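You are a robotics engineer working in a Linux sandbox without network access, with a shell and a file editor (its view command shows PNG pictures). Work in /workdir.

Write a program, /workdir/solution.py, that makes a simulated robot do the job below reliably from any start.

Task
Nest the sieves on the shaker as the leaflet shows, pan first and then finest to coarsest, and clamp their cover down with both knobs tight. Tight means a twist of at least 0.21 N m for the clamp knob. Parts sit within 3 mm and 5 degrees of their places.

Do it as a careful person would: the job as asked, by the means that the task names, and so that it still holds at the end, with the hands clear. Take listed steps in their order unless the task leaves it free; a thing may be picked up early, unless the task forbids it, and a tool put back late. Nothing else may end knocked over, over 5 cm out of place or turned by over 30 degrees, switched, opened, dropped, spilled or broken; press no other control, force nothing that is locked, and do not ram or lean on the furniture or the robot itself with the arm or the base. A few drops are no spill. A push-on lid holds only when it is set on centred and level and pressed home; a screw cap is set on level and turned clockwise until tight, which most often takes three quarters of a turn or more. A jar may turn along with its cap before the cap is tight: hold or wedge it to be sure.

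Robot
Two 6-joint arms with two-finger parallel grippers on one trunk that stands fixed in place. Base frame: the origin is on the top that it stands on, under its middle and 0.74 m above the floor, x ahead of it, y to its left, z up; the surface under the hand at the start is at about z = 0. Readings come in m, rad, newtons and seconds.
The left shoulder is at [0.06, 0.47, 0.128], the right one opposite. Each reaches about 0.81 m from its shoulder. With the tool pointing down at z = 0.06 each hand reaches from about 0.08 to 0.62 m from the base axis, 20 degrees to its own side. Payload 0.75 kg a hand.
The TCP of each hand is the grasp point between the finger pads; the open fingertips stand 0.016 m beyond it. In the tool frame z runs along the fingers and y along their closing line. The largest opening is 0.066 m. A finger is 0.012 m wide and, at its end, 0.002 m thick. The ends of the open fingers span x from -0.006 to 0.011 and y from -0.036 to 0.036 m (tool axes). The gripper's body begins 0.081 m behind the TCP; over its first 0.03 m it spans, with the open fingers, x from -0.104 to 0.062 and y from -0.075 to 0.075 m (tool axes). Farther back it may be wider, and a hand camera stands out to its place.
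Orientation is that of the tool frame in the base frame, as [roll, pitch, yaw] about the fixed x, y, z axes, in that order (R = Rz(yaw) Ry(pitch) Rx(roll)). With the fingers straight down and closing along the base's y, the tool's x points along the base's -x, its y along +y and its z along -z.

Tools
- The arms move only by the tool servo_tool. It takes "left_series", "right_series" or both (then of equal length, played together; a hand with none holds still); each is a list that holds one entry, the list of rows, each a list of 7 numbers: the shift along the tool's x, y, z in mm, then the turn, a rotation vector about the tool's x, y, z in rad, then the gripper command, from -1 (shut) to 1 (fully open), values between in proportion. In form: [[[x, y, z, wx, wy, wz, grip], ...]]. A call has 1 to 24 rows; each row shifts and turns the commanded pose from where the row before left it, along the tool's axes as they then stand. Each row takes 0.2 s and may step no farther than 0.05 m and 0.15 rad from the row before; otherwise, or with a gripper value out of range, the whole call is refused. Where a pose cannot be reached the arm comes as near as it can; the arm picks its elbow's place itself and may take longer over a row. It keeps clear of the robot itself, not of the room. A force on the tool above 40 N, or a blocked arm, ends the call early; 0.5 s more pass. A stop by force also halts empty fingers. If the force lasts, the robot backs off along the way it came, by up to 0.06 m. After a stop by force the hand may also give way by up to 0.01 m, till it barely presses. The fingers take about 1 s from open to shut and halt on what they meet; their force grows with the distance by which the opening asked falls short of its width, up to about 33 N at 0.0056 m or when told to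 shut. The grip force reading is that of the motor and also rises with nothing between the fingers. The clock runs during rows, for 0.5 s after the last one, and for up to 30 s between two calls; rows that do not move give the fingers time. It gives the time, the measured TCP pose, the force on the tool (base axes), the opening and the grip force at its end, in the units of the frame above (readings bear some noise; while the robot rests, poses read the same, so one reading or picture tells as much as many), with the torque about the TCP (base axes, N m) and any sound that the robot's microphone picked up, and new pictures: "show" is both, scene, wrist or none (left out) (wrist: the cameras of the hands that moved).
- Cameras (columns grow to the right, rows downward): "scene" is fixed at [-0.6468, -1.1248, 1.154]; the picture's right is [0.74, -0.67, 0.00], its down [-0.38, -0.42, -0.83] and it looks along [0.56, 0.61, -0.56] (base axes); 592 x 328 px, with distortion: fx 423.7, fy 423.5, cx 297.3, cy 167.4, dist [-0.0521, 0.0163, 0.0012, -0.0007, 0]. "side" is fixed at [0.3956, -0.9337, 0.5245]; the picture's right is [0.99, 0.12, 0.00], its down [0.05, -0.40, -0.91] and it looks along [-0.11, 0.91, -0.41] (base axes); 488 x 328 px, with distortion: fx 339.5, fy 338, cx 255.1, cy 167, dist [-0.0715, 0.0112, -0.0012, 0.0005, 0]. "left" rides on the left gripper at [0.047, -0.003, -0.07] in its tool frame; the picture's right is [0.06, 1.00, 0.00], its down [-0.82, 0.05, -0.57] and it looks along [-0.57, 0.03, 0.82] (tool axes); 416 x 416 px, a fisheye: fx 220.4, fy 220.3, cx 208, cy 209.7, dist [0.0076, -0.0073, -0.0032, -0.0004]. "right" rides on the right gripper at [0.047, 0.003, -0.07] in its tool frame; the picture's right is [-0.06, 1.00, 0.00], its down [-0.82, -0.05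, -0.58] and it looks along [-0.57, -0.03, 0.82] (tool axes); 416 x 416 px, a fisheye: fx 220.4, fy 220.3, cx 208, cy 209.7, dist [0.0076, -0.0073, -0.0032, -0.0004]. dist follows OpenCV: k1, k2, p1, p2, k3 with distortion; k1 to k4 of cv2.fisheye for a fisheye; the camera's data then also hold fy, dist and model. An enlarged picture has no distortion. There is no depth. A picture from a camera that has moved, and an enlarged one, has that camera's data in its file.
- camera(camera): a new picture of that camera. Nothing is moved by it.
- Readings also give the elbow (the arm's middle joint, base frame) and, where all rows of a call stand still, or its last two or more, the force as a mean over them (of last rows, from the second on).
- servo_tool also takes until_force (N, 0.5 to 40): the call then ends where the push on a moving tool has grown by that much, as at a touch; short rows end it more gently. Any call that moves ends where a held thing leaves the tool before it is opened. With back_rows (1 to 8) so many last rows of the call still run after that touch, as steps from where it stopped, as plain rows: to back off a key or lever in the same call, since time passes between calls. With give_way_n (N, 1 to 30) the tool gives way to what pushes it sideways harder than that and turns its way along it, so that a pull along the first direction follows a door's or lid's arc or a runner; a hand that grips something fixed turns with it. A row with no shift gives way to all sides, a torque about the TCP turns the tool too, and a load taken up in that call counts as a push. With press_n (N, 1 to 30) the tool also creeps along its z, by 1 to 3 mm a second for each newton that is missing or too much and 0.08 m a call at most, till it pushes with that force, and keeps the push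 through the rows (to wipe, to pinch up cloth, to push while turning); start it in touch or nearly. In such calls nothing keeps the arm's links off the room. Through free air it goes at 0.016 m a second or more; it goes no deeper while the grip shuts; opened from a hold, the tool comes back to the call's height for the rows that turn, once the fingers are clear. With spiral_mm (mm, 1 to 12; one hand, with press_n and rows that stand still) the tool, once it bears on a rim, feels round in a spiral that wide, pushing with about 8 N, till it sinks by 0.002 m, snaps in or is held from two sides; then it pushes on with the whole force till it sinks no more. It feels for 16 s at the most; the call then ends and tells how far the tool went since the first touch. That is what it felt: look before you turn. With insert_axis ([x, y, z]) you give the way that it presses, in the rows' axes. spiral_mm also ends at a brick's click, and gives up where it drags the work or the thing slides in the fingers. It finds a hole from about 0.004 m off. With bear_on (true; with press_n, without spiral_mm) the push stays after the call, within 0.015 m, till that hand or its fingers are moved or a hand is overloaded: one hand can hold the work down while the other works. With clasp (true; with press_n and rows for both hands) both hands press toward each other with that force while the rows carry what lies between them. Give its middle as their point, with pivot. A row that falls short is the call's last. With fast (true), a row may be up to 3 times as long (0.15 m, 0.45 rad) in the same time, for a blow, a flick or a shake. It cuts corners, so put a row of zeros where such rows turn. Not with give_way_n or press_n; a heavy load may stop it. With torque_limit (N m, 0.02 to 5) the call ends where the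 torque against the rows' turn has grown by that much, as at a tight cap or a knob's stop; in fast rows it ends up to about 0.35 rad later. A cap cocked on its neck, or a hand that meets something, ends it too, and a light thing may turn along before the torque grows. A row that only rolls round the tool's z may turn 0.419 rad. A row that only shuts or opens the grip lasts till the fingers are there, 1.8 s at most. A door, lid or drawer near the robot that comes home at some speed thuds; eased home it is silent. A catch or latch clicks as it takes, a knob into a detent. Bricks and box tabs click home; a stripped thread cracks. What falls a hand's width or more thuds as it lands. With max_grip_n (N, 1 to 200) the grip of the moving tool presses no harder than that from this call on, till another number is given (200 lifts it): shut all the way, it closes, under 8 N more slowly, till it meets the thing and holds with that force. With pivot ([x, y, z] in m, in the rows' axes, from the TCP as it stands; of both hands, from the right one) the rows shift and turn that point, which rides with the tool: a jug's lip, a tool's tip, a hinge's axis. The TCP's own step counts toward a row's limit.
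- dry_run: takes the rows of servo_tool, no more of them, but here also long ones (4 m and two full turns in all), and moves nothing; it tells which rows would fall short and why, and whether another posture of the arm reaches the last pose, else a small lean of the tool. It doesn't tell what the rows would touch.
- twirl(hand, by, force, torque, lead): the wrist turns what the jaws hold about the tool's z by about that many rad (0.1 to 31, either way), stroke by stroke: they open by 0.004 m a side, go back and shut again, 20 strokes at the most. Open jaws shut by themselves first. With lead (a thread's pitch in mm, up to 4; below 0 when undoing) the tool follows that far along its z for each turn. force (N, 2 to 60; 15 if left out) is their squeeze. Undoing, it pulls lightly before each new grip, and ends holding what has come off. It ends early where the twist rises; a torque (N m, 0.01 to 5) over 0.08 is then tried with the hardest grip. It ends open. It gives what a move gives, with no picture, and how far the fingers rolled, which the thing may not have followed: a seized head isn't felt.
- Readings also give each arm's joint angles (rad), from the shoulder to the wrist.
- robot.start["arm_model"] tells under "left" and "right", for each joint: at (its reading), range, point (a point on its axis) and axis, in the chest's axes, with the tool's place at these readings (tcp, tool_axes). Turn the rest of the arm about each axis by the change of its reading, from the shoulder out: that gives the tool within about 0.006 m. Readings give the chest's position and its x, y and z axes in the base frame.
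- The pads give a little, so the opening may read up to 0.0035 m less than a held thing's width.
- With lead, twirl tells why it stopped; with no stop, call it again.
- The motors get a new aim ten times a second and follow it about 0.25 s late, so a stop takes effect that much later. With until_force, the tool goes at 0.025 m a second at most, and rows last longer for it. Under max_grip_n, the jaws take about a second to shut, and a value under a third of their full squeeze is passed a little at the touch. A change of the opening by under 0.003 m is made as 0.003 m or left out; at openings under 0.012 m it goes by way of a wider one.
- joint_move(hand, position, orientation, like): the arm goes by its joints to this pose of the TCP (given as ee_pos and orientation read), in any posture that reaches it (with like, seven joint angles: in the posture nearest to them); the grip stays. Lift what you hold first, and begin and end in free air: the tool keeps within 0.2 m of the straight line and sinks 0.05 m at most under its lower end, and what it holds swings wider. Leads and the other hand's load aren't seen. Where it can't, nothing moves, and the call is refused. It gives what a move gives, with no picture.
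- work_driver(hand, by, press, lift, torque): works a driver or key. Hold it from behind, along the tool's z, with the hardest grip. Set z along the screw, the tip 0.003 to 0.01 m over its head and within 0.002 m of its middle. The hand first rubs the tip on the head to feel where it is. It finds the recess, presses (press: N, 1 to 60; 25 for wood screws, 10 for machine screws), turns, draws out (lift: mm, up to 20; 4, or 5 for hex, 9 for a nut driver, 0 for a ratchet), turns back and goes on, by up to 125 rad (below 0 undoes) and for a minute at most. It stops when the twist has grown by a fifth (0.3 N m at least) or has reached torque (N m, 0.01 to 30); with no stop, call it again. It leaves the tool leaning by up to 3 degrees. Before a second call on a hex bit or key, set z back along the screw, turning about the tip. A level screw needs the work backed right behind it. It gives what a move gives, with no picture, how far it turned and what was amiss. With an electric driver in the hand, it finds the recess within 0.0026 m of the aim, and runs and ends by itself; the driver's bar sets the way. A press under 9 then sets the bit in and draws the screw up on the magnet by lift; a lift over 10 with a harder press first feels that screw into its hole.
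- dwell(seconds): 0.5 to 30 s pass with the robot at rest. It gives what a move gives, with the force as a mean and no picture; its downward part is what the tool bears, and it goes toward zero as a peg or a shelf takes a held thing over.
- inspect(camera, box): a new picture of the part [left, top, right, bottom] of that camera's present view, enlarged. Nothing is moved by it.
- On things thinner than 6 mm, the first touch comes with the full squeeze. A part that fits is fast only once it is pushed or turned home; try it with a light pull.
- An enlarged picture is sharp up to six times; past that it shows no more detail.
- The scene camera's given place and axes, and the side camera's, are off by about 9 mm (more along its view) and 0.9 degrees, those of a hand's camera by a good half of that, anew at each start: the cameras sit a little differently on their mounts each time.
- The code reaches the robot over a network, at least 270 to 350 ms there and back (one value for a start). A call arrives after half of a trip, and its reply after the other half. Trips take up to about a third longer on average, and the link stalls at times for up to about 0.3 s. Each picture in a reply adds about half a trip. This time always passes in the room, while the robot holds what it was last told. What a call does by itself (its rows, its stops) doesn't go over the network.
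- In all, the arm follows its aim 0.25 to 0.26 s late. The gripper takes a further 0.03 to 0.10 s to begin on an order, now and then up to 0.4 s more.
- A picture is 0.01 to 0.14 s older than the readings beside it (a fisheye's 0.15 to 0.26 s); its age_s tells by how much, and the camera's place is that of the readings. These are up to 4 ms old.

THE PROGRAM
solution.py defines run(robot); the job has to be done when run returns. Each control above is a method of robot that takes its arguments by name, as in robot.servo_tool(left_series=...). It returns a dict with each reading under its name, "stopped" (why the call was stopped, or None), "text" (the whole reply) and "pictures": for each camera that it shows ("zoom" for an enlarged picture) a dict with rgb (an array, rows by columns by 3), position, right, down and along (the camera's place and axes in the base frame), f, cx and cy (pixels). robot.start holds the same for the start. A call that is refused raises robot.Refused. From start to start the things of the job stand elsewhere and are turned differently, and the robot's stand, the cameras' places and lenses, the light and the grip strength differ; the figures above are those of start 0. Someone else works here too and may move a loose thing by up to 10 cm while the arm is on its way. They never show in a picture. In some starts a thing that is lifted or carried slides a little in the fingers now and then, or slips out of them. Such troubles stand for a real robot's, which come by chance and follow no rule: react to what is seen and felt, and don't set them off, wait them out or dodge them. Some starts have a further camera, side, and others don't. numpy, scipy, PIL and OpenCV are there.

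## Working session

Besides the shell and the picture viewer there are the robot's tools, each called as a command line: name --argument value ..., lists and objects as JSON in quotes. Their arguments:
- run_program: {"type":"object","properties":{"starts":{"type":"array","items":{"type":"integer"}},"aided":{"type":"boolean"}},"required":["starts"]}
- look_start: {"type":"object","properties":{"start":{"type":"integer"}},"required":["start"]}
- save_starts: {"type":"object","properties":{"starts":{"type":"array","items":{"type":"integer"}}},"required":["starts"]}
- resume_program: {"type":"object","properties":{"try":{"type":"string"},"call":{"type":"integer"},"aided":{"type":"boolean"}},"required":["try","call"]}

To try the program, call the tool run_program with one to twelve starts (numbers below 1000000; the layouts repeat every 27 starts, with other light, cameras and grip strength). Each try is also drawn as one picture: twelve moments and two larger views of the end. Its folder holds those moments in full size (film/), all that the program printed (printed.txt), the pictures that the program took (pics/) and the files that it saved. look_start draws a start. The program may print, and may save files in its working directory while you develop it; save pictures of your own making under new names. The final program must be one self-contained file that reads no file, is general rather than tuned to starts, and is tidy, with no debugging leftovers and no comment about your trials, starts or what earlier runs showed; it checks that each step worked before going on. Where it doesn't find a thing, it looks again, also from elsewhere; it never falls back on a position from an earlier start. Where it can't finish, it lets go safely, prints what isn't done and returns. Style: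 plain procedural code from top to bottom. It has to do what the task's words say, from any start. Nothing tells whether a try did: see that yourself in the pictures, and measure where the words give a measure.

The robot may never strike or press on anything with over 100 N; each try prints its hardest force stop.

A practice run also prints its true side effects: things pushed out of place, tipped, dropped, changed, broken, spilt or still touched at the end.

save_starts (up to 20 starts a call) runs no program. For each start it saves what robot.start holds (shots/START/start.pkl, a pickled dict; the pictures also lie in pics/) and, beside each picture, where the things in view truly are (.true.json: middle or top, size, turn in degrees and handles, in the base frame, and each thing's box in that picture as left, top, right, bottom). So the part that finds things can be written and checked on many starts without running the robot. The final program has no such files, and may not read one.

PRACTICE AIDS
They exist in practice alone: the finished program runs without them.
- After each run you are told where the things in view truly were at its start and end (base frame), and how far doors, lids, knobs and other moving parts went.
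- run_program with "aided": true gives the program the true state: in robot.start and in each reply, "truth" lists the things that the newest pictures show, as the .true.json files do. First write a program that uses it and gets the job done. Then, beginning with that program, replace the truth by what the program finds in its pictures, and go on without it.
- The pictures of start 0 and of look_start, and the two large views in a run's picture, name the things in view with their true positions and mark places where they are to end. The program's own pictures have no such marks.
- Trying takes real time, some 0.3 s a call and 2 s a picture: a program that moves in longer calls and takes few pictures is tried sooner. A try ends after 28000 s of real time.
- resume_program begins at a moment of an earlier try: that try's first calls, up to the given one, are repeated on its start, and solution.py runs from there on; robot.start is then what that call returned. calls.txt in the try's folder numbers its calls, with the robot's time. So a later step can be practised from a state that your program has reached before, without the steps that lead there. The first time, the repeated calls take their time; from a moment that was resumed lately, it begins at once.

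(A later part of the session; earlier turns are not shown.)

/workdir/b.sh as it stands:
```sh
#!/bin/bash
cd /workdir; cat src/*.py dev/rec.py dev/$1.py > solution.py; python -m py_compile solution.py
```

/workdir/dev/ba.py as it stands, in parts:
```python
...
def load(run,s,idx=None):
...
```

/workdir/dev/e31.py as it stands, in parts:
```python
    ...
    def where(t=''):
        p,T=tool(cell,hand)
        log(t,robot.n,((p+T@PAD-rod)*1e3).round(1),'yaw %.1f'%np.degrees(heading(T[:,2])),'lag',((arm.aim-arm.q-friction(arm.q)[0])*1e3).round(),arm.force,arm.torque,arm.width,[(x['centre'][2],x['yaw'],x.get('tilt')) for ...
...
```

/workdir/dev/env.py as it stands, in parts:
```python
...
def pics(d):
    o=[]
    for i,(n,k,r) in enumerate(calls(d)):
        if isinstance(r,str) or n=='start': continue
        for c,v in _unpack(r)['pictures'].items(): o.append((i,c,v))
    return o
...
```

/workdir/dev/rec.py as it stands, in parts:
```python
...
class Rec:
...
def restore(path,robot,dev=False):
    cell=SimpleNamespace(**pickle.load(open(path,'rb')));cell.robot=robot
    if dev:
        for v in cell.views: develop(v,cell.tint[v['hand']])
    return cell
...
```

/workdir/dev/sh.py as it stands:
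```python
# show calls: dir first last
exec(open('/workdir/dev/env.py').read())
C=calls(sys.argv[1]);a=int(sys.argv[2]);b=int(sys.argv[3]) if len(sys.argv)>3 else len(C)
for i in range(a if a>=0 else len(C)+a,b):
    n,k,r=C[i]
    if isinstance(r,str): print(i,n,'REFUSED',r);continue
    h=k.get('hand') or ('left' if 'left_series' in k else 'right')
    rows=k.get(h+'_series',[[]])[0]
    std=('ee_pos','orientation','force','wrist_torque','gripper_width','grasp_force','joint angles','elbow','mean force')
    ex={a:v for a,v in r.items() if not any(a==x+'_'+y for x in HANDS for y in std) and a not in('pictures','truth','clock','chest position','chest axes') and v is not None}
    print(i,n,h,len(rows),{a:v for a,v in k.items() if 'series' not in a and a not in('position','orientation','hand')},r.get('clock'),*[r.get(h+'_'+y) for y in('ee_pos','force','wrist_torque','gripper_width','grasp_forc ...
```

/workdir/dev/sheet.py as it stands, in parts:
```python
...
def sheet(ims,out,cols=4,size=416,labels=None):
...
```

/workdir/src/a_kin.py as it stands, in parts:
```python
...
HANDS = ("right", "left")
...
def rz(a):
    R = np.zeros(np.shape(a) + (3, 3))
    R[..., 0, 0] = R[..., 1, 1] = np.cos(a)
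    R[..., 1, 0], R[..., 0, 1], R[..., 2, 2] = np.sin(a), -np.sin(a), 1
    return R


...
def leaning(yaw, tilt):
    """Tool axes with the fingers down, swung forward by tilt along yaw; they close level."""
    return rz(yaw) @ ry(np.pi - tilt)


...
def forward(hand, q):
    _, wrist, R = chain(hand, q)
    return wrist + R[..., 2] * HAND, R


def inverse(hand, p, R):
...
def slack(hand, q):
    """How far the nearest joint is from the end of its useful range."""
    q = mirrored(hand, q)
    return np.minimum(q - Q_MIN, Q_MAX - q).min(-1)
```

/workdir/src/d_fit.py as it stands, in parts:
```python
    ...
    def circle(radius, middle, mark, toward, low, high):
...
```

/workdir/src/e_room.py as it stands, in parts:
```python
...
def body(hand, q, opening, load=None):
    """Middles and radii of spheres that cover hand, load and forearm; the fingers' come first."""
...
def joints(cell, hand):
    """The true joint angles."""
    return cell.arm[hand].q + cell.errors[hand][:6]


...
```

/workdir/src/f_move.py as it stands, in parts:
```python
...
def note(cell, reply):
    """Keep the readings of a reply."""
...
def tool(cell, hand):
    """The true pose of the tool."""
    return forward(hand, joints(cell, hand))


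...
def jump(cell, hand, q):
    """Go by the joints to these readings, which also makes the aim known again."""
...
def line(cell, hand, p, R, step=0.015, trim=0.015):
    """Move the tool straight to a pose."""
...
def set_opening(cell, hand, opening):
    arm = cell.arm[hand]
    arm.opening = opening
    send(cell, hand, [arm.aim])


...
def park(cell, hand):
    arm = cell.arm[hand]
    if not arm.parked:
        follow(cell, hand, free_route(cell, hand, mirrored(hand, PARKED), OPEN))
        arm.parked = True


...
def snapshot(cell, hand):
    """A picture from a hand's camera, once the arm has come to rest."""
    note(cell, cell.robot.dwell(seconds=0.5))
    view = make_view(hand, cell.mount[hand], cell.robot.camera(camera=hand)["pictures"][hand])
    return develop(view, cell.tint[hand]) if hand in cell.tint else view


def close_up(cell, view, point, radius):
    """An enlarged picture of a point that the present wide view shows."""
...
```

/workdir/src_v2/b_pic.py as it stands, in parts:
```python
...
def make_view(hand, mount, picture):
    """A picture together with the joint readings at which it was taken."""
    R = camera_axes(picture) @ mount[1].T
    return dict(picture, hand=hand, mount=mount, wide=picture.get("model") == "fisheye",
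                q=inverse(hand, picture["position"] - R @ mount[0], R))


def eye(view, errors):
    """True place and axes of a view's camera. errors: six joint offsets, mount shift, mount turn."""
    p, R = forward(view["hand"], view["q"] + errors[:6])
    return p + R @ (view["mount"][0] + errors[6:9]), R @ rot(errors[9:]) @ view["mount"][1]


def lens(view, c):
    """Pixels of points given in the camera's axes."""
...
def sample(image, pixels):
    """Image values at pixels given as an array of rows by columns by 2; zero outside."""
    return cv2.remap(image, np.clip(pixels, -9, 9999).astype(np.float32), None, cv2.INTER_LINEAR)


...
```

```bash
cd /workdir; for s in 2 3 8 9 12 13 17 19 24 26; do echo "== $s"; awk '/SAVED 8/,/SAVED 9/' runs/029_start$s/log.txt | grep -v "^      k\|^call\|hover\|SAVED" | sed 's/the commanded pose.*//; s/the .* tool went since the first touch//' | cut -c1-150; done
```

```text
== 2
bar right merit 0.0010 tilt 35.0 stop None call 318
   load [-0.5  0.4 -0. ] turn [ 0.   0.5 -0.8] 0.88 95 width 0.0357
   load [-0.9  0.3 -0.1] turn [-0.1  0.2  0.3] 0.85 95 width 0.0357
   above [ 0.3 -0.2  3.2] [0.2434 0.243 ]
   spiral [('', [0.0006, 0.0009, -0.0025])] stopped in row 5 (right hand): it sank and bears again, or is held from two sides; 
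   load [ 0.1 -0.9  2.7] turn [1.6 0.9 0.1] 0.77 96 width 0.0357
   down [-0.2 -0.   4.6] [0.2227 0.2075]
   placed bar [ -0.3  -1.5 209.4] lean 1.3 0.79 124
== 3
bar left merit 0.0115 tilt -20.0 stop None call 290
   load [ 0.4  1.1 -0. ] turn [0.2 0.3 0.5] 0.85 142 width 0.0355
   load [ 0.7  1.1 -0.5] turn [0.4 0.2 0.2] 0.85 142 width 0.0355
   above [ 0.2 -0.   2.5] [0.2422 0.2429]
   spiral [('', [-0.001, -0.0013, -0.0022])] None
   load [-0.2  1.   0.3] turn [ 1.7  1.8 -2.2] 0.79 140 width 0.036
   down [ 0.4 -0.3 -0.5] [0.2105 0.2096]
   placed bar [ -1.   -0.4 210.7] lean 1.6 0.86 178
== 8
bar right merit 0.0179 tilt 30.0 stop None call 293
   load [0.5 0.2 0.5] turn [ 0.3 -0.1  0.4] 0.8 141 width 0.0355
   load [ 0.5 -0.3 -0.4] turn [0.  0.7 0.1] 0.8 137 width 0.0355
   above [-0.6  0.1  3.9] [0.2438 0.244 ]
   spiral [('', [0.0006, 0.0009, -0.0024])] None
   load [-0.5 -0.5  0.5] turn [-2.3  0.8  0.1] 0.67 134 width 0.0355
   down [ 0.4  0.7 -0.2] [0.211  0.2096]
   placed bar [  0.4   0.5 210.2] lean 0.7 0.81 127
== 9
bar left merit 0.0193 tilt 30.0 stop None call 296
   load [-0.2 -1.3  0.5] turn [ 0.1  1.3 -1. ] 0.82 128 width 0.0355
   load [ 0.3 -0.2 -0. ] turn [-0.1  0.9  0.3] 0.79 126 width 0.0355
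   above [-0.5 -0.5  2.1] [0.2427 0.2414]
   spiral [('', [0.0015, 0.0044, -0.0199])] stopped in row 5 (left hand): it sank and bears again, or is held from two sides; 
   load [-0.3 -0.7  2.7] turn [-6.2 -0.  -0.1] 0.77 130 width 0.0355
   down [-0.2  0.5 16. ] [0.2126 0.2403]
   load [-0.3 -0.8  2.3] turn [-4.7  0.7 -0.4] 0.79 133 width 0.0355
   above [ 0.2 -0.6  4.1] [0.2438 0.2444]
   spiral [('', [-0.0026, 0.0036, -0.0305])] stopped in row 5 (left hand): it sank and bears again, or is held from two sides; 
   load [0.  0.3 0.7] turn [ 0.4 -1.9 -0.6] 0.72 134 width 0.0355
   down [-0.5  1.5  1.2] [0.2116 0.2118]
   placed bar [ -1.5   1.  210. ] lean 2.3 0.78 139
== 12
bar right merit 0.0056 tilt 40.0 stop None call 346
   load [-1.7  0.9  0.9] turn [-0.1  0.9 -0.8] 0.86 75 width 0.0355
   load [-0.5  0.1 -0.4] turn [-0.   0.2  0.3] 0.79 94 width 0.0355
   above [ 0.  -0.2  2.4] [0.2418 0.243 ]
   spiral [('', [0.002, 0.0048, -0.0305])] stopped in row 5 (right hand): it sank and bears again, or is held from two sides; 
   load [-0.2 -0.8 -0.4] turn [-1.3 -0.8  0.9] 0.71 91 width 0.0355
   down [ 2.3  4.4 -1.5] [0.21   0.2081]
   placed bar [  2.1   4.4 207.5] lean 0.2 0.76 126
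== 13
bar right merit 0.0196 tilt 15.0 stop None call 291
   load [-0.7 -0.   0.1] turn [0.6 0.  0.4] 0.86 114 width 0.0356
   load [-0.2  0.1 -1.5] turn [ 2.6 -0.4 -0.1] 0.84 118 width 0.0356
   above [ 0.3 -0.5  4.4] [0.2442 0.2446]
   spiral [('', [-0.0028, -0.002, -0.0315])] stopped in row 5 (right hand): it sank and bears again, or is held from two sides; 
   load [ 0.2 -0.4  1.4] turn [-1.5  0.8 -0.1] 0.77 114 width 0.0356
   down [-0.7 -0.5  0.1] [0.2107 0.2105]
   placed bar [ -0.7  -0.3 210.4] lean 0.9 0.87 132
== 17
bar left merit 0.0203 tilt 15.0 stop None call 331
   load [-0.1 -0.   0.3] turn [-0.3  0.3 -0.2] 0.88 135 width 0.0356
   load [ 0.4  0.2 -1.8] turn [ 2.3  1.1 -0.1] 0.8 133 width 0.0356
   above [ 0.9 -0.   2.1] [0.2424 0.2418]
   spiral [('', [-0.0009, 0.0, -0.0023])] None
   load [-0.4  0.8 -0. ] turn [ 2.4  2.2 -1.3] 0.67 133 width 0.0361
   down [-0.   1.5 -0. ] [0.2095 0.2114]
   placed bar [  0.5   1.2 210.9] lean 2.2 0.77 142
== 19
bar left merit 0.0200 tilt 25.0 stop None call 300
   load [0.7 0.1 0.7] turn [-0.1  0.8 -0.6] 0.81 129 width 0.0354
   load [-0.3 -0.4 -0.9] turn [-0.1  0.8  0. ] 0.72 130 width 0.0354
   above [0.5 0.  5.6] [0.245  0.2462]
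   spiral [('', [-0.0006, 0.0011, -0.0012])] None
   load [ 0.5  0.  -0.6] turn [ 3.3 -0.2  1.2] 0.62 126 width 0.0357
   down [0.  0.4 0.8] [0.2104 0.2122]
TROUBLE the left arm fell short: out of reach call 322
bar left merit 0.0196 tilt 25.0 stop None call 326
   load [0.4 0.9 0.3] turn [0.3 2.  0.3] 0.73 135 width 0.0354
   load [-0.4 -0.1 -0.1] turn [-0.1  0.1  0. ] 0.71 134 width 0.0354
   above [-0.4 -0.5  2.9] [0.243  0.2427]
   spiral [('', [0.001, -0.0013, -0.0014])] None
   load [ 1.6  1.1 -0.5] turn [ 3.1 -0.2  2.5] 0.68 131 width 0.036
   down [ 0.5 -0.6  1.1] [0.2113 0.212 ]
TROUBLE the left arm fell short: out of reach call 348
bar left merit 0.0200 tilt 30.0 stop None call 352
   load [0.7 0.4 0.6] turn [0.6 0.8 0.2] 0.7 124 width 0.0354
   load [ 0.2  0.1 -0.2] turn [-0.2  0.3 -0.1] 0.69 124 width 0.0354
   above [-0.6 -0.2  4.3] [0.2442 0.2444]
   spiral [('', [0.0014, 0.0026, -0.0014])] None
   load [ 0.5 -0.9 -1.3] turn [3.2 0.2 1.7] 0.64 130 width 0.0357
   down [ 1.  -0.   0.4] [0.2103 0.2115]
   placed bar [  0.6  -1.8 209.7] lean 1.4 0.62 130
== 24
bar right merit 0.0208 tilt 30.0 stop [ 0.1838 -0.0815  0.    ] call 316
   load [ 1.1 -0.7  0.2] turn [ 0.5 -0.3  0. ] 0.85 107 width 0.0353
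   load [ 1.  -1.8 -2.7] turn [-0.7  0.   0.1] 0.85 110 width 0.0353
bar left merit 0.0192 tilt 30.0 stop None call 339
   load [0.4 0.  0.6] turn [-0.3  0.2  0.3] 0.8 137 width 0.0353
   load [-1.9 -0.2  0.2] turn [-0.1  1.5 -0. ] 0.74 136 width 0.0353
   above [-0.3  0.6  3.2] [0.2434 0.2431]
   spiral [('', [-0.0001, 0.0011, 0.0004])] None
   load [-1. -2. -1.] turn [ 1.8  1.4 -1.9] 0.71 141 width 0.0357
   down [ 1.  -0.2  1.2] [0.21   0.2134]
   placed bar [ -0.2   0.1 210. ] lean 1.2 0.68 128
== 26
bar right merit 0.0140 tilt 40.0 stop None call 309
   load [-0.7 -0.2  0.3] turn [-0.1  0.4 -0.9] 0.82 120 width 0.0355
   load [-1.6  0.9 -0.1] turn [0.2 0.3 0.6] 0.79 129 width 0.0355
   above [ 0.6 -0.7  4.1] [0.2437 0.2445]
   spiral [('', [0.0011, 0.0018, -0.0005])] None
   load [-0.1 -0.7  0.3] turn [-1.6  0.3  0.1] 0.7 122 width 0.0355
   down [0.9 1.9 1. ] [0.2131 0.2099]
   placed bar [  0.    0.9 210. ] lean 0.8 0.76 125
```

```bash
cd /workdir; ls runs/029_start24/pics | head -100 | tr '\n' ' '; ls shots; python - <<'E'
exec(open('/workdir/dev/env.py').read())
P=pics('/workdir/runs/029_start24')
ims=[v['rgb'] for i,c,v in P if i<95][-14:]+[v['rgb'] for i,c,v in P][3:5]
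sheet(ims,'/workdir/v/a.png',4,400,[str(i) for i in range(len(ims))])
E
```

```text
000_left.json 000_left.png 000_right.json 000_right.png 000_scene.json 000_scene.png 000_side.json 000_side.png 003_right.json 003_right.png 007_right.json 007_right.png 010_right.json 010_right.png 014_right.json 014_right.png 017_right.json 017_right.png 021_right.json 021_right.png 025_right.json 025_right.png 028_right.json 028_right.png 033_left.json 033_left.png 037_left.json 037_left.png 040_left.json 040_left.png 044_left.json 044_left.png 048_left.json 048_left.png 051_left.json 051_left.png 055_left.json 055_left.png 058_left.json 058_left.png 064_right.json 064_right.png 065_zoom.json 065_zoom.png 069_right.json 069_right.png 070_zoom.json 070_zoom.png 077_right.json 077_right.png 078_zoom.json 078_zoom.png 086_left.json 086_left.png 087_zoom.json 087_zoom.png 094_left.json 094_left.png 095_zoom.json 095_zoom.png 102_left.json 102_left.png 103_zoom.json 103_zoom.png 106_left.json 106_left.png 111_left.json 111_left.png 117_right.json 117_right.png 124_right.json 124_right.png 129_right.json 129_right.png 133_right.json 133_right.png 140_right.json 140_right.png 145_right.json 145_right.png 154_right.json 154_right.png 165_right.json 165_right.png 171_left.json 171_left.png 177_left.json 177_left.png 182_left.json 182_left.png 193_left.json 193_left.png 199_left.json 199_left.png 204_left.json 204_left.png 212_left.json 212_left.png 217_left.json 217_left.png 0
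1
10
11
12
13
14
15
16
17
18
19
2
20
21
22
23
24
25
26
3
4
5
6
7
8
9
```

View /workdir/v/a.png

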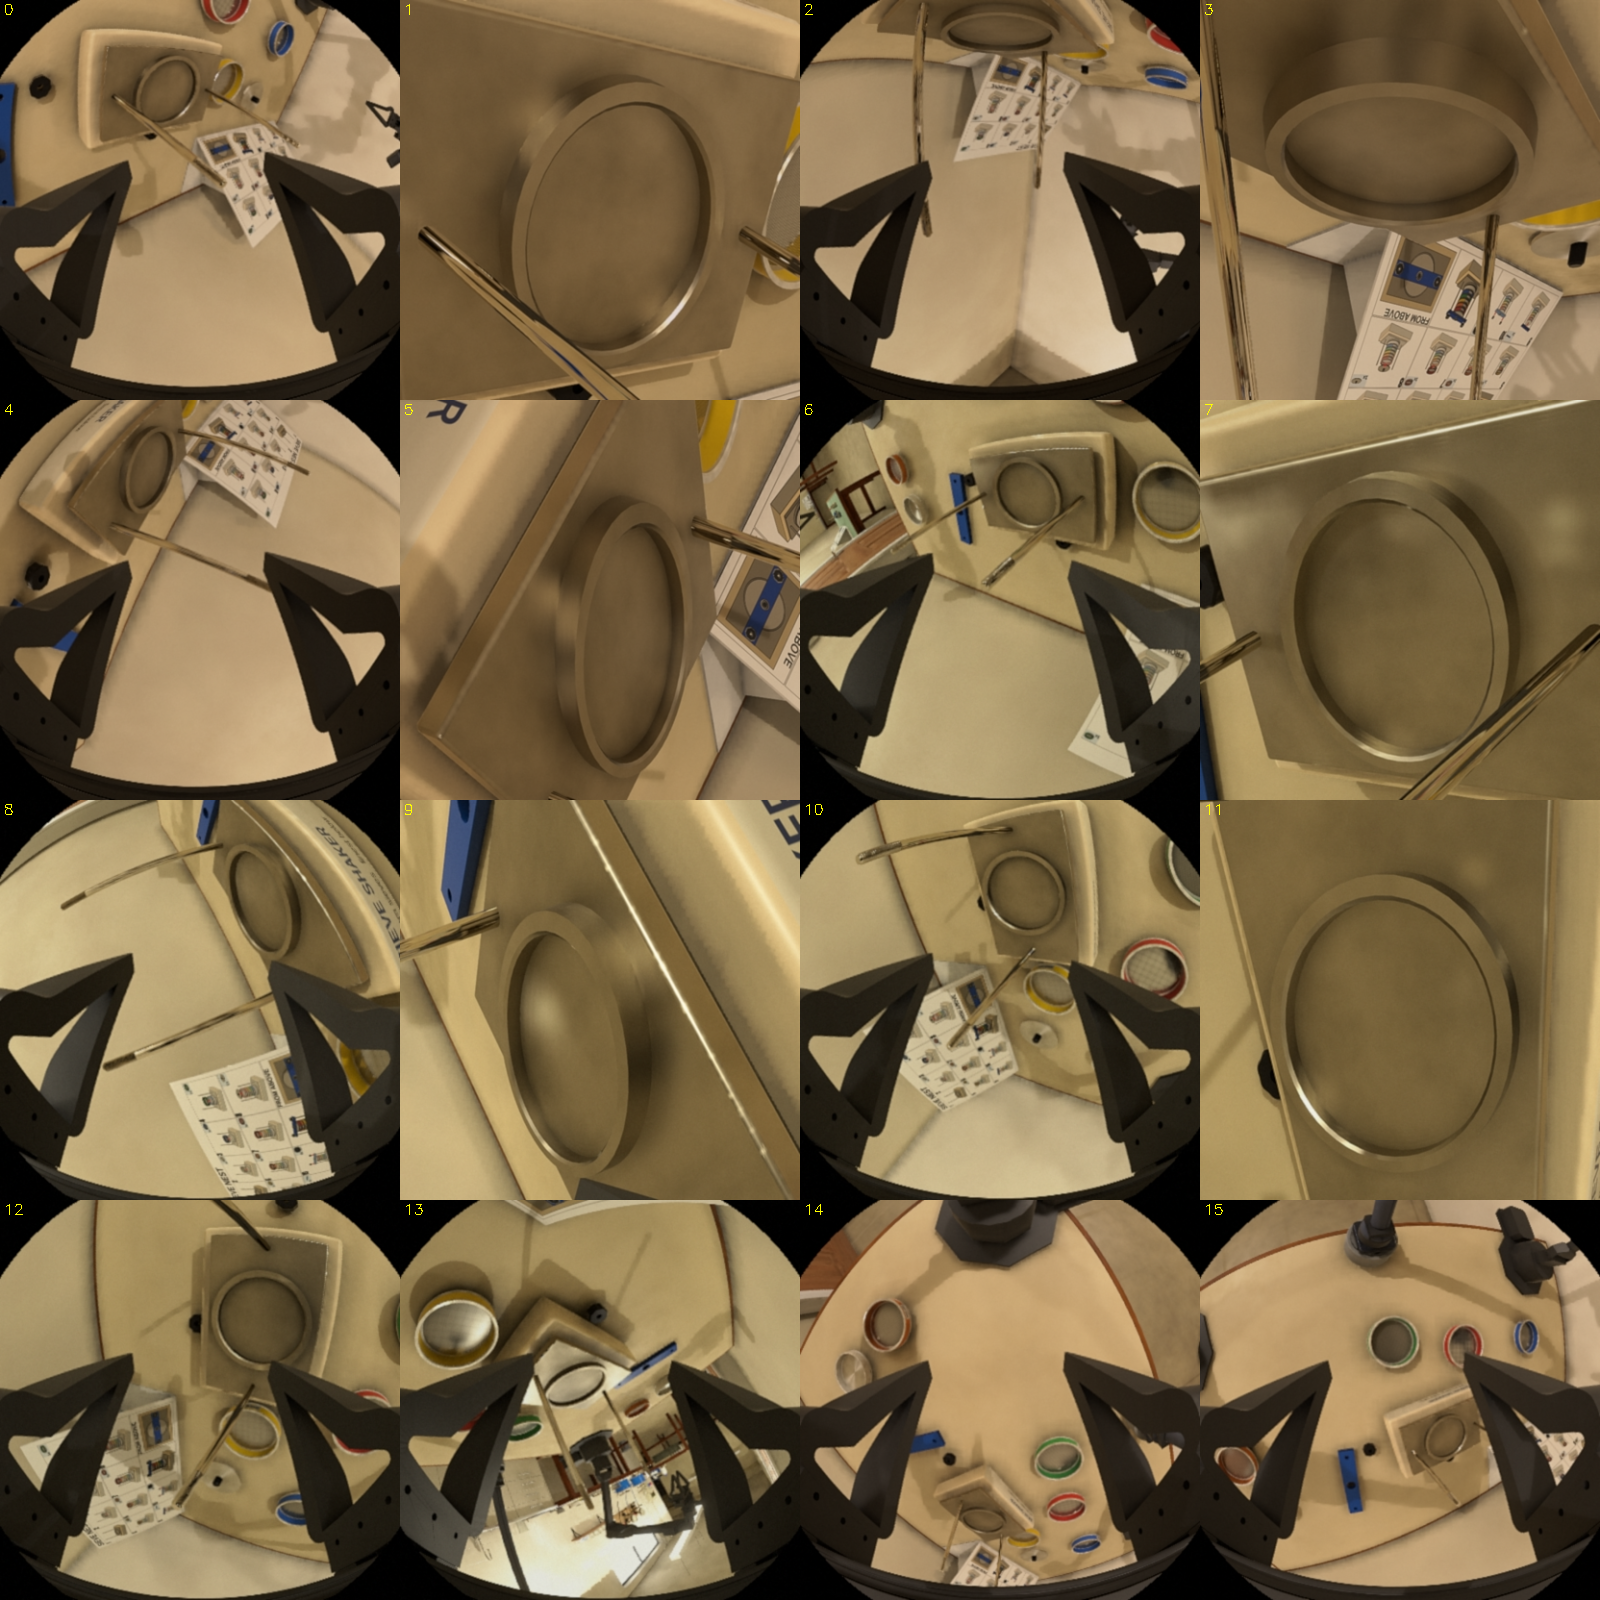

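```bash
cd /workdir; cat > dev/t53.py <<'E'
exec(open('/workdir/dev/env.py').read())
d='runs/029_start24';cell=restore(d+'/cell_0.pkl',None);sh=cell.things['shaker'];kn=cell.things['knob 2']
P=[(c,v) for i,c,v in pics(d) if i<95 and c in HANDS];ims=[]
hx,hy,top=[float(a)/1e3 for a in sys.argv[1:4]]
for c,v in [P[k] for k in (-1,-2,-5,-6,-7,-8)]:
    view=make_view(c,cell.mount[c],v);place,axes=eye(view,cell.errors[c]);k=4
    im=cv2.resize(view['rgb'],None,fx=k,fy=k,interpolation=cv2.INTER_CUBIC).copy()
    cs=np.array([(hx,hy),(hx,-hy),(-hx,-hy),(-hx,hy),(hx,hy)])
    for z,col in((0,(255,0,0)),(top,(0,255,0))):
        for a,b in zip(cs,cs[1:]):
            pts=np.array([[*x,z] for x in np.linspace(a,b,25)])@sh['R'].T+sh['p']
            for u in lens(view,(pts-place)@axes): cv2.circle(im,tuple(np.int32((u+0.5)*k)),2,col,-1)
    u=(lens(view,(sh['p']+[0.02,0,0.03]-place)@axes)*k).astype(int).clip(400,416*k-400);ims.append(im[u[1]-400:u[1]+400,u[0]-400:u[0]+400])
sheet(ims,'/workdir/v/a.png',3,600,list('abcdef'));print(sh['R'].T@(kn['p']-sh['p']))
E
python dev/t53.py 82 112 55
```

```text
[ 0.0982  0.0233 -0.    ]
```

View /workdir/v/a.png

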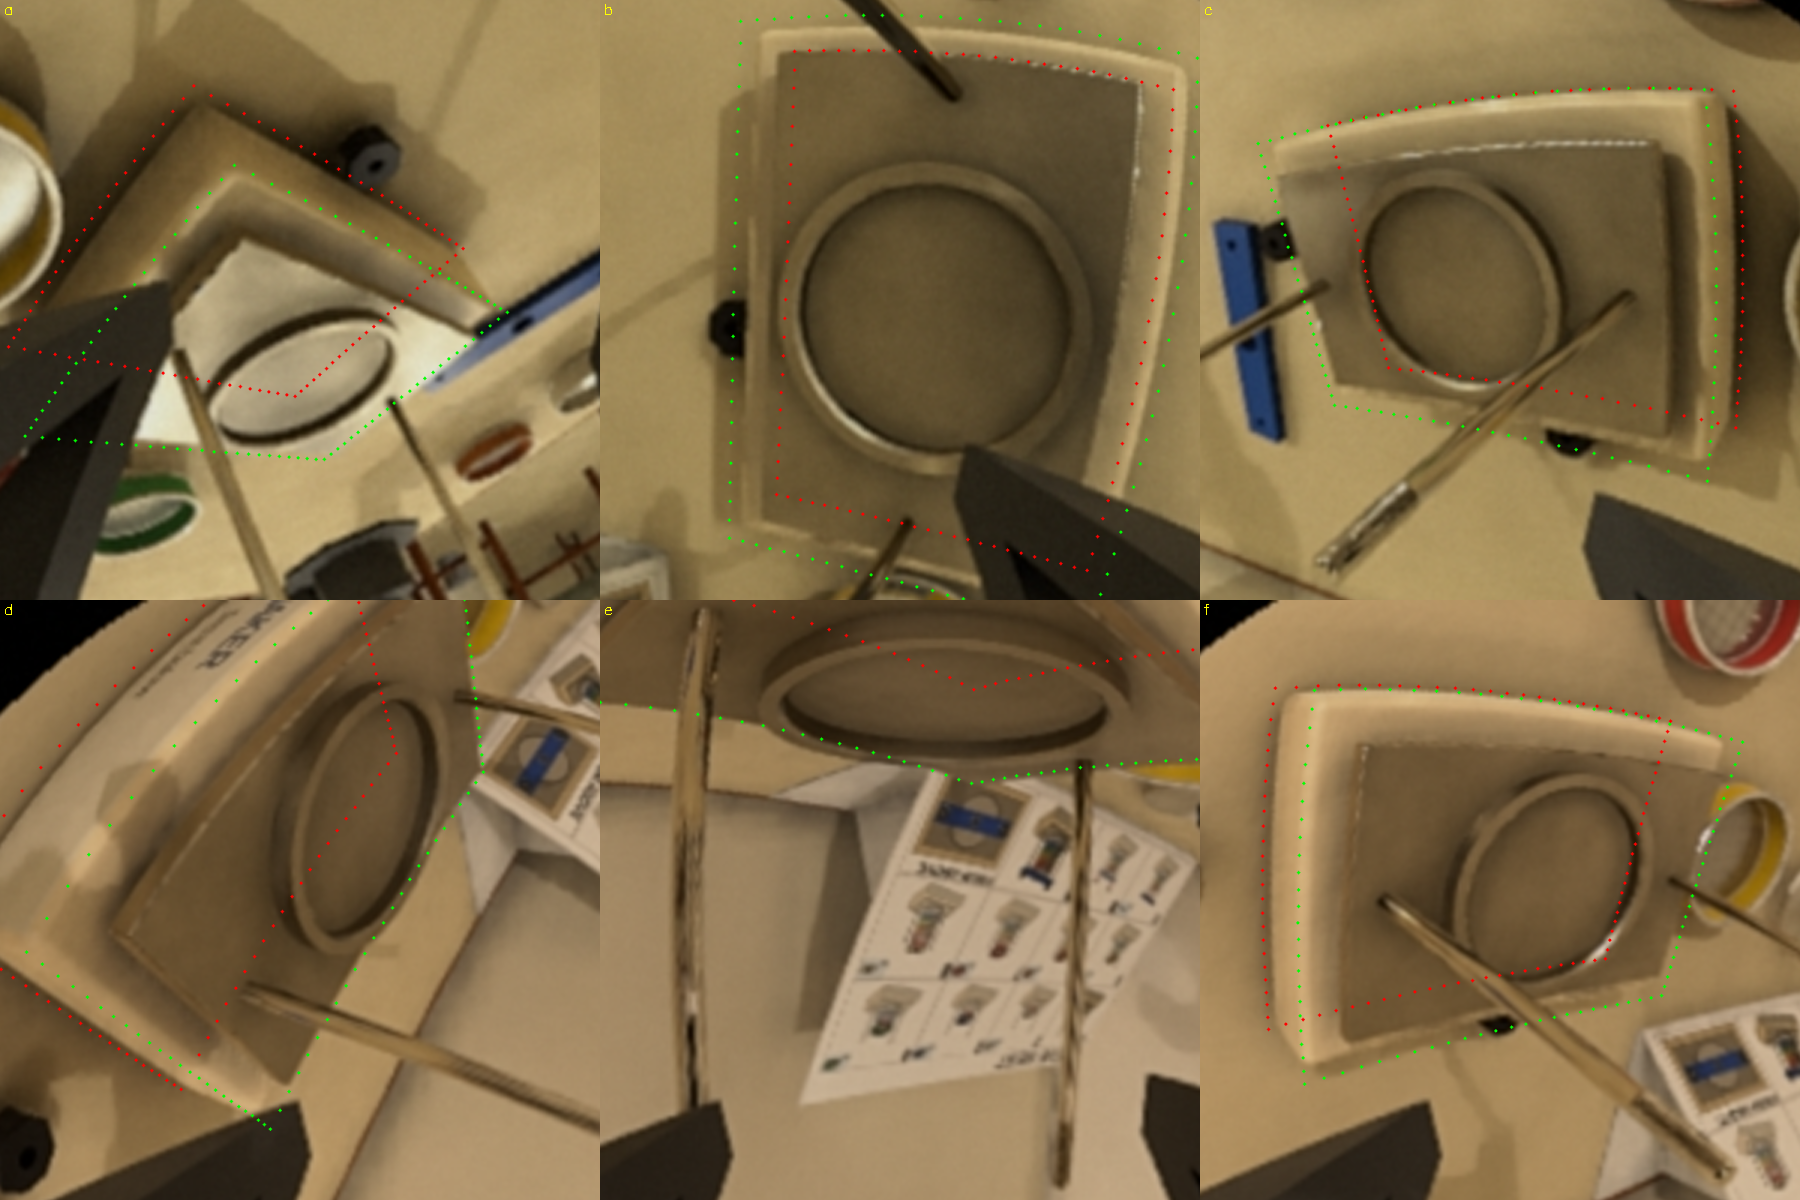

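```bash
cd /workdir; cat > dev/e30.py <<'E'
def run(robot):
    robot=Rec(robot); cell=restore('../029_start24/cell_0.pkl',robot); note(cell,robot.start)
    park(cell,'left');park(cell,'right')
    R=leaning(np.array(np.pi/2-0.45),np.array(0.95))
    out=[]
    def look(tag):
        v=snapshot(cell,'right');p,Rl=tool(cell,'left')
        z=[close_up(cell,v,p+Rl@[0,0,-0.05],0.11),close_up(cell,v,p+Rl@[0,0,-0.22],0.15)]
        out.append(([{k:x for k,x in w.items() if k not in('F','open')} for w in [v]+z],joints(cell,'left'),cell.arm['left'].width))
    for (pr,Rr,poses) in POSES:
        jump(cell,'right',inverse('right',np.array(pr),Rr))
        for pl,Rl,op in poses:
            jump(cell,'left',inverse('left',np.array(pl),Rl))
            if op!=cell.arm['left'].opening: set_opening(cell,'left',op)
            look('')
    pickle.dump((out,cell.errors),open('hand.pkl','wb'))
def LL(y,t,r): return leaning(np.array(y),np.array(t))@rz(np.array(r))
POSES=[((0.25,-0.08,0.36),LL(1.45,1.0,0.0),[((0.25,0.13,0.27),LL(-1.0,0.0,r),o) for r,o in((-0.57,0.044),(0.2,0.044),(1.0,0.044),(1.8,0.044),(2.57,0.044),(-2.14,0.044))])]
E
cat > /tmp/t.py <<'E'
exec(open('/workdir/dev/env.py').read())
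exec(open('/workdir/dev/e30.py').read())
for pr,Rr,poses in POSES:
    q=inverse('right',np.array(pr),Rr);print(q,slack('right',q),'cam',pr+Rr@[0.047,0,-0.07],Rr@[-0.57,0,0.82])
    for pl,Rl,op in poses: q=inverse('left',np.array(pl),Rl);print(q,slack('left',q),Rl[:,0])
E
python /tmp/t.py; grep -n "^9[01] " runs/029_start24/calls.txt;  python dev/sh.py runs/029_start24 84 92 | cut -c1-120
```

```text
[ 0.9206 -0.2535  1.7089  0.6006  0.8511 -0.7304] 0.4174477835502638 cam [ 0.2398 -0.1637  0.3583] [0.1203 0.9907 0.0366]
[-1.0612  0.1157  1.2857  0.      1.7402 -0.6312] 0.27679593801402924 [-0.909   0.4169 -0.    ]
[-1.0612  0.1157  1.2857  0.      1.7402  0.1388] 0.27679593801402924 [-0.3624  0.932  -0.    ]
[-1.0612  0.1157  1.2857  0.      1.7402  0.9388] 0.27679593801402924 [ 0.4161  0.9093 -0.    ]
[-1.0612  0.1157  1.2857  0.      1.7402  1.7388] 0.27679593801402924 [0.9422 0.335  0.    ]
[-1.0612  0.1157  1.2857  0.      1.7402  2.5088] 0.27679593801402924 [ 0.9096 -0.4154  0.    ]
[-1.0612  0.1157  1.2857  0.      1.7402 -2.2012] 0.27679593801402924 [-0.4176 -0.9086  0.    ]
90:90 180.5 s camera
91:91 187.1 s servo_tool
84 servo_tool left 3 {} 167.3 [0.4244, 0.0458, 0.228] [-8.0, 12.2, -6.0] [0.18, 0.03, -0.09] 0.0661 0.1 {"left joints al
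85 dwell right 0 {'seconds': 0.5} 168.6 [0.3269, -0.4808, 0.3033] [0.7, 0.0, 0.3] [-0.04, -0.02, 0.04] 0.0661 0.0 {}
86 camera right 0 {'camera': 'left'} None None None None None None {'taken': ''}
87 servo_tool left 24 {} 174.9 [0.5169, 0.1079, 0.3436] [-1.2, -1.2, 4.3] [-0.07, -0.05, 0.13] 0.0661 0.1 {"left joints 
88 servo_tool left 16 {} 178.9 [0.5581, 0.2186, 0.2026] [2.8, -1.4, 4.3] [0.16, 0.14, 0.02] 0.0661 0.0 {"left joints all
89 dwell right 0 {'seconds': 0.5} 180.2 [0.3268, -0.4808, 0.3036] [1.0, -0.3, -0.1] [-0.01, 0.01, 0.01] 0.0661 0.0 {}
90 camera right 0 {'camera': 'left'} None None None None None None {'taken': ''}
91 servo_tool left 24 {} 187.1 [0.3442, 0.4538, 0.2998] [7.2, -1.1, 5.2] [-0.03, 0.01, -0.17] 0.0661 0.2 {"left joints a
```

```bash
cd /workdir; sed -i 's/for r,o in((-0.57.*$/for r,o in((-1.0,0.044),(0.57,0.044),(2.14,0.044),(1.35,0.044),(-2.57,0.044),(-2.57,0.0))])]/' dev/e30.py; tail -1 dev/e30.py; ./b.sh e30
```

```text
POSES=[((0.25,-0.08,0.36),LL(1.45,1.0,0.0),[((0.25,0.13,0.27),LL(-1.0,0.0,r),o) for r,o in((-1.0,0.044),(0.57,0.044),(2.14,0.044),(1.35,0.044),(-2.57,0.044),(-2.57,0.0))])]
```

resume_program --try "029_start24" --call 89 --aided true

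```text
start 24: the program ran to its end; ended at 222 s after 35 calls; force stops 0; side effects: none; picture: runs/030_start24/film.png
truly, at the start (base frame, m): catch pan middle [0.485, -0.408, 0.015], turned 22.0 degrees; nesting sieve middle [0.286, 0.397, 0.015], turned -79.0 degrees; nesting sieve middle [0.213, -0.008, 0.015], turned -92.0 degrees; nesting sieve middle [0.434, 0.227, 0.015], turned 9.0 degrees; nesting sieve middle [0.341, -0.423, 0.015], turned -99.0 degrees; nesting sieve middle [0.264, 0.156, 0.015], turned -104.0 degrees; nest cover middle [0.479, 0.387, 0.015], turned -5.0 degrees; clamp bar middle [0.497, -0.196, 0.006], turned 166.0 degrees; clamp knob middle [0.42, -0.122, 0.011], turned 98.0 degrees; leaflet middle [0.677, 0.419, 0.133], turned -89.0 degrees
truly, at the end (base frame, m): catch pan middle [0.485, -0.408, 0.015], turned 22.0 degrees; nesting sieve middle [0.286, 0.397, 0.015], turned -79.0 degrees; nesting sieve middle [0.213, -0.008, 0.015], turned -92.0 degrees; nesting sieve middle [0.434, 0.227, 0.015], turned 9.0 degrees; nesting sieve middle [0.341, -0.423, 0.015], turned -99.0 degrees; nesting sieve middle [0.264, 0.156, 0.015], turned -104.0 degrees; nest cover middle [0.479, 0.387, 0.015], turned -5.0 degrees; clamp bar middle [0.497, -0.196, 0.006], turned 166.0 degrees; clamp knob middle [0.42, -0.122, 0.011], turned 98.0 degrees; clamp knob middle [0.535, 0.064, 0.011], turned -45.0 degrees
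```

```bash
cd /workdir; cat > dev/t54.py <<'E'
exec(open('/workdir/dev/env.py').read())
out,errors=pickle.load(open('runs/030_start24/hand.pkl','rb'));ims=[]
# rectify onto the plane through the tool axis that faces the camera; 3 px per mm
for views,q,w in [out[int(k)] for k in sys.argv[1].split(',')]:
    p,R=forward('left',q);v=views[1];place,axes=eye(v,errors['right']);loc=R.T@(place-p);print(loc,w)
    ax=0 if abs(loc[1])>abs(loc[0]) else 1
    a,z=np.meshgrid(np.arange(-120,120,1/3),np.arange(-215,30,1/3));pts=np.zeros(a.shape+(3,));pts[...,ax]=a/1e3;pts[...,2]=z/1e3
    im=0
    for v in (views[0],views[2],views[1]):
        px=lens(v,(pts@R.T+p-place)@axes);ok=(px.min(2)>1)&(px.max(2)<len(v['rgb'])-2);im=np.where(ok[...,None],sample(v['rgb'],px),im)
    im=(255*(im/255.)**0.5).astype(np.uint8).copy()
    for g in range(-120,121,20): cv2.line(im,((g+120)*3,0),((g+120)*3,999),(0,160,255),1);cv2.putText(im,str(g),((g+120)*3+2,12),0,0.4,(255,255,0))
    for g in range(-200,31,20): cv2.line(im,(0,(g+215)*3),(999,(g+215)*3),(0,160,255),1);cv2.putText(im,str(g),(2,(g+215)*3-2),0,0.4,(255,255,0))
    if len(sys.argv)>2:
        M,rad=body('left',q,w)
        for m,r in zip((M-p)@R,rad):
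            t=loc[1-ax]/(loc[1-ax]-m[1-ax]);m2=loc+(m-loc)*t
            cv2.circle(im,(int((m2[ax]*1e3+120)*3),int((m2[2]*1e3+215)*3)),int(r*t*3e3),(255,0,0),1)
    ims.append(im)
cv2.imwrite('v/a.png',np.vstack([np.hstack(ims[:2]),np.hstack(ims[2:])])[...,::-1])
E
python dev/t54.py 0,1,2,4
```

```text
[ 0.0333 -0.2967 -0.1249] 0.0441
[-0.2958 -0.0377 -0.125 ] 0.0441
[-0.0391  0.2949 -0.1247] 0.0441
[ 0.2948  0.0314 -0.124 ] 0.0441
```

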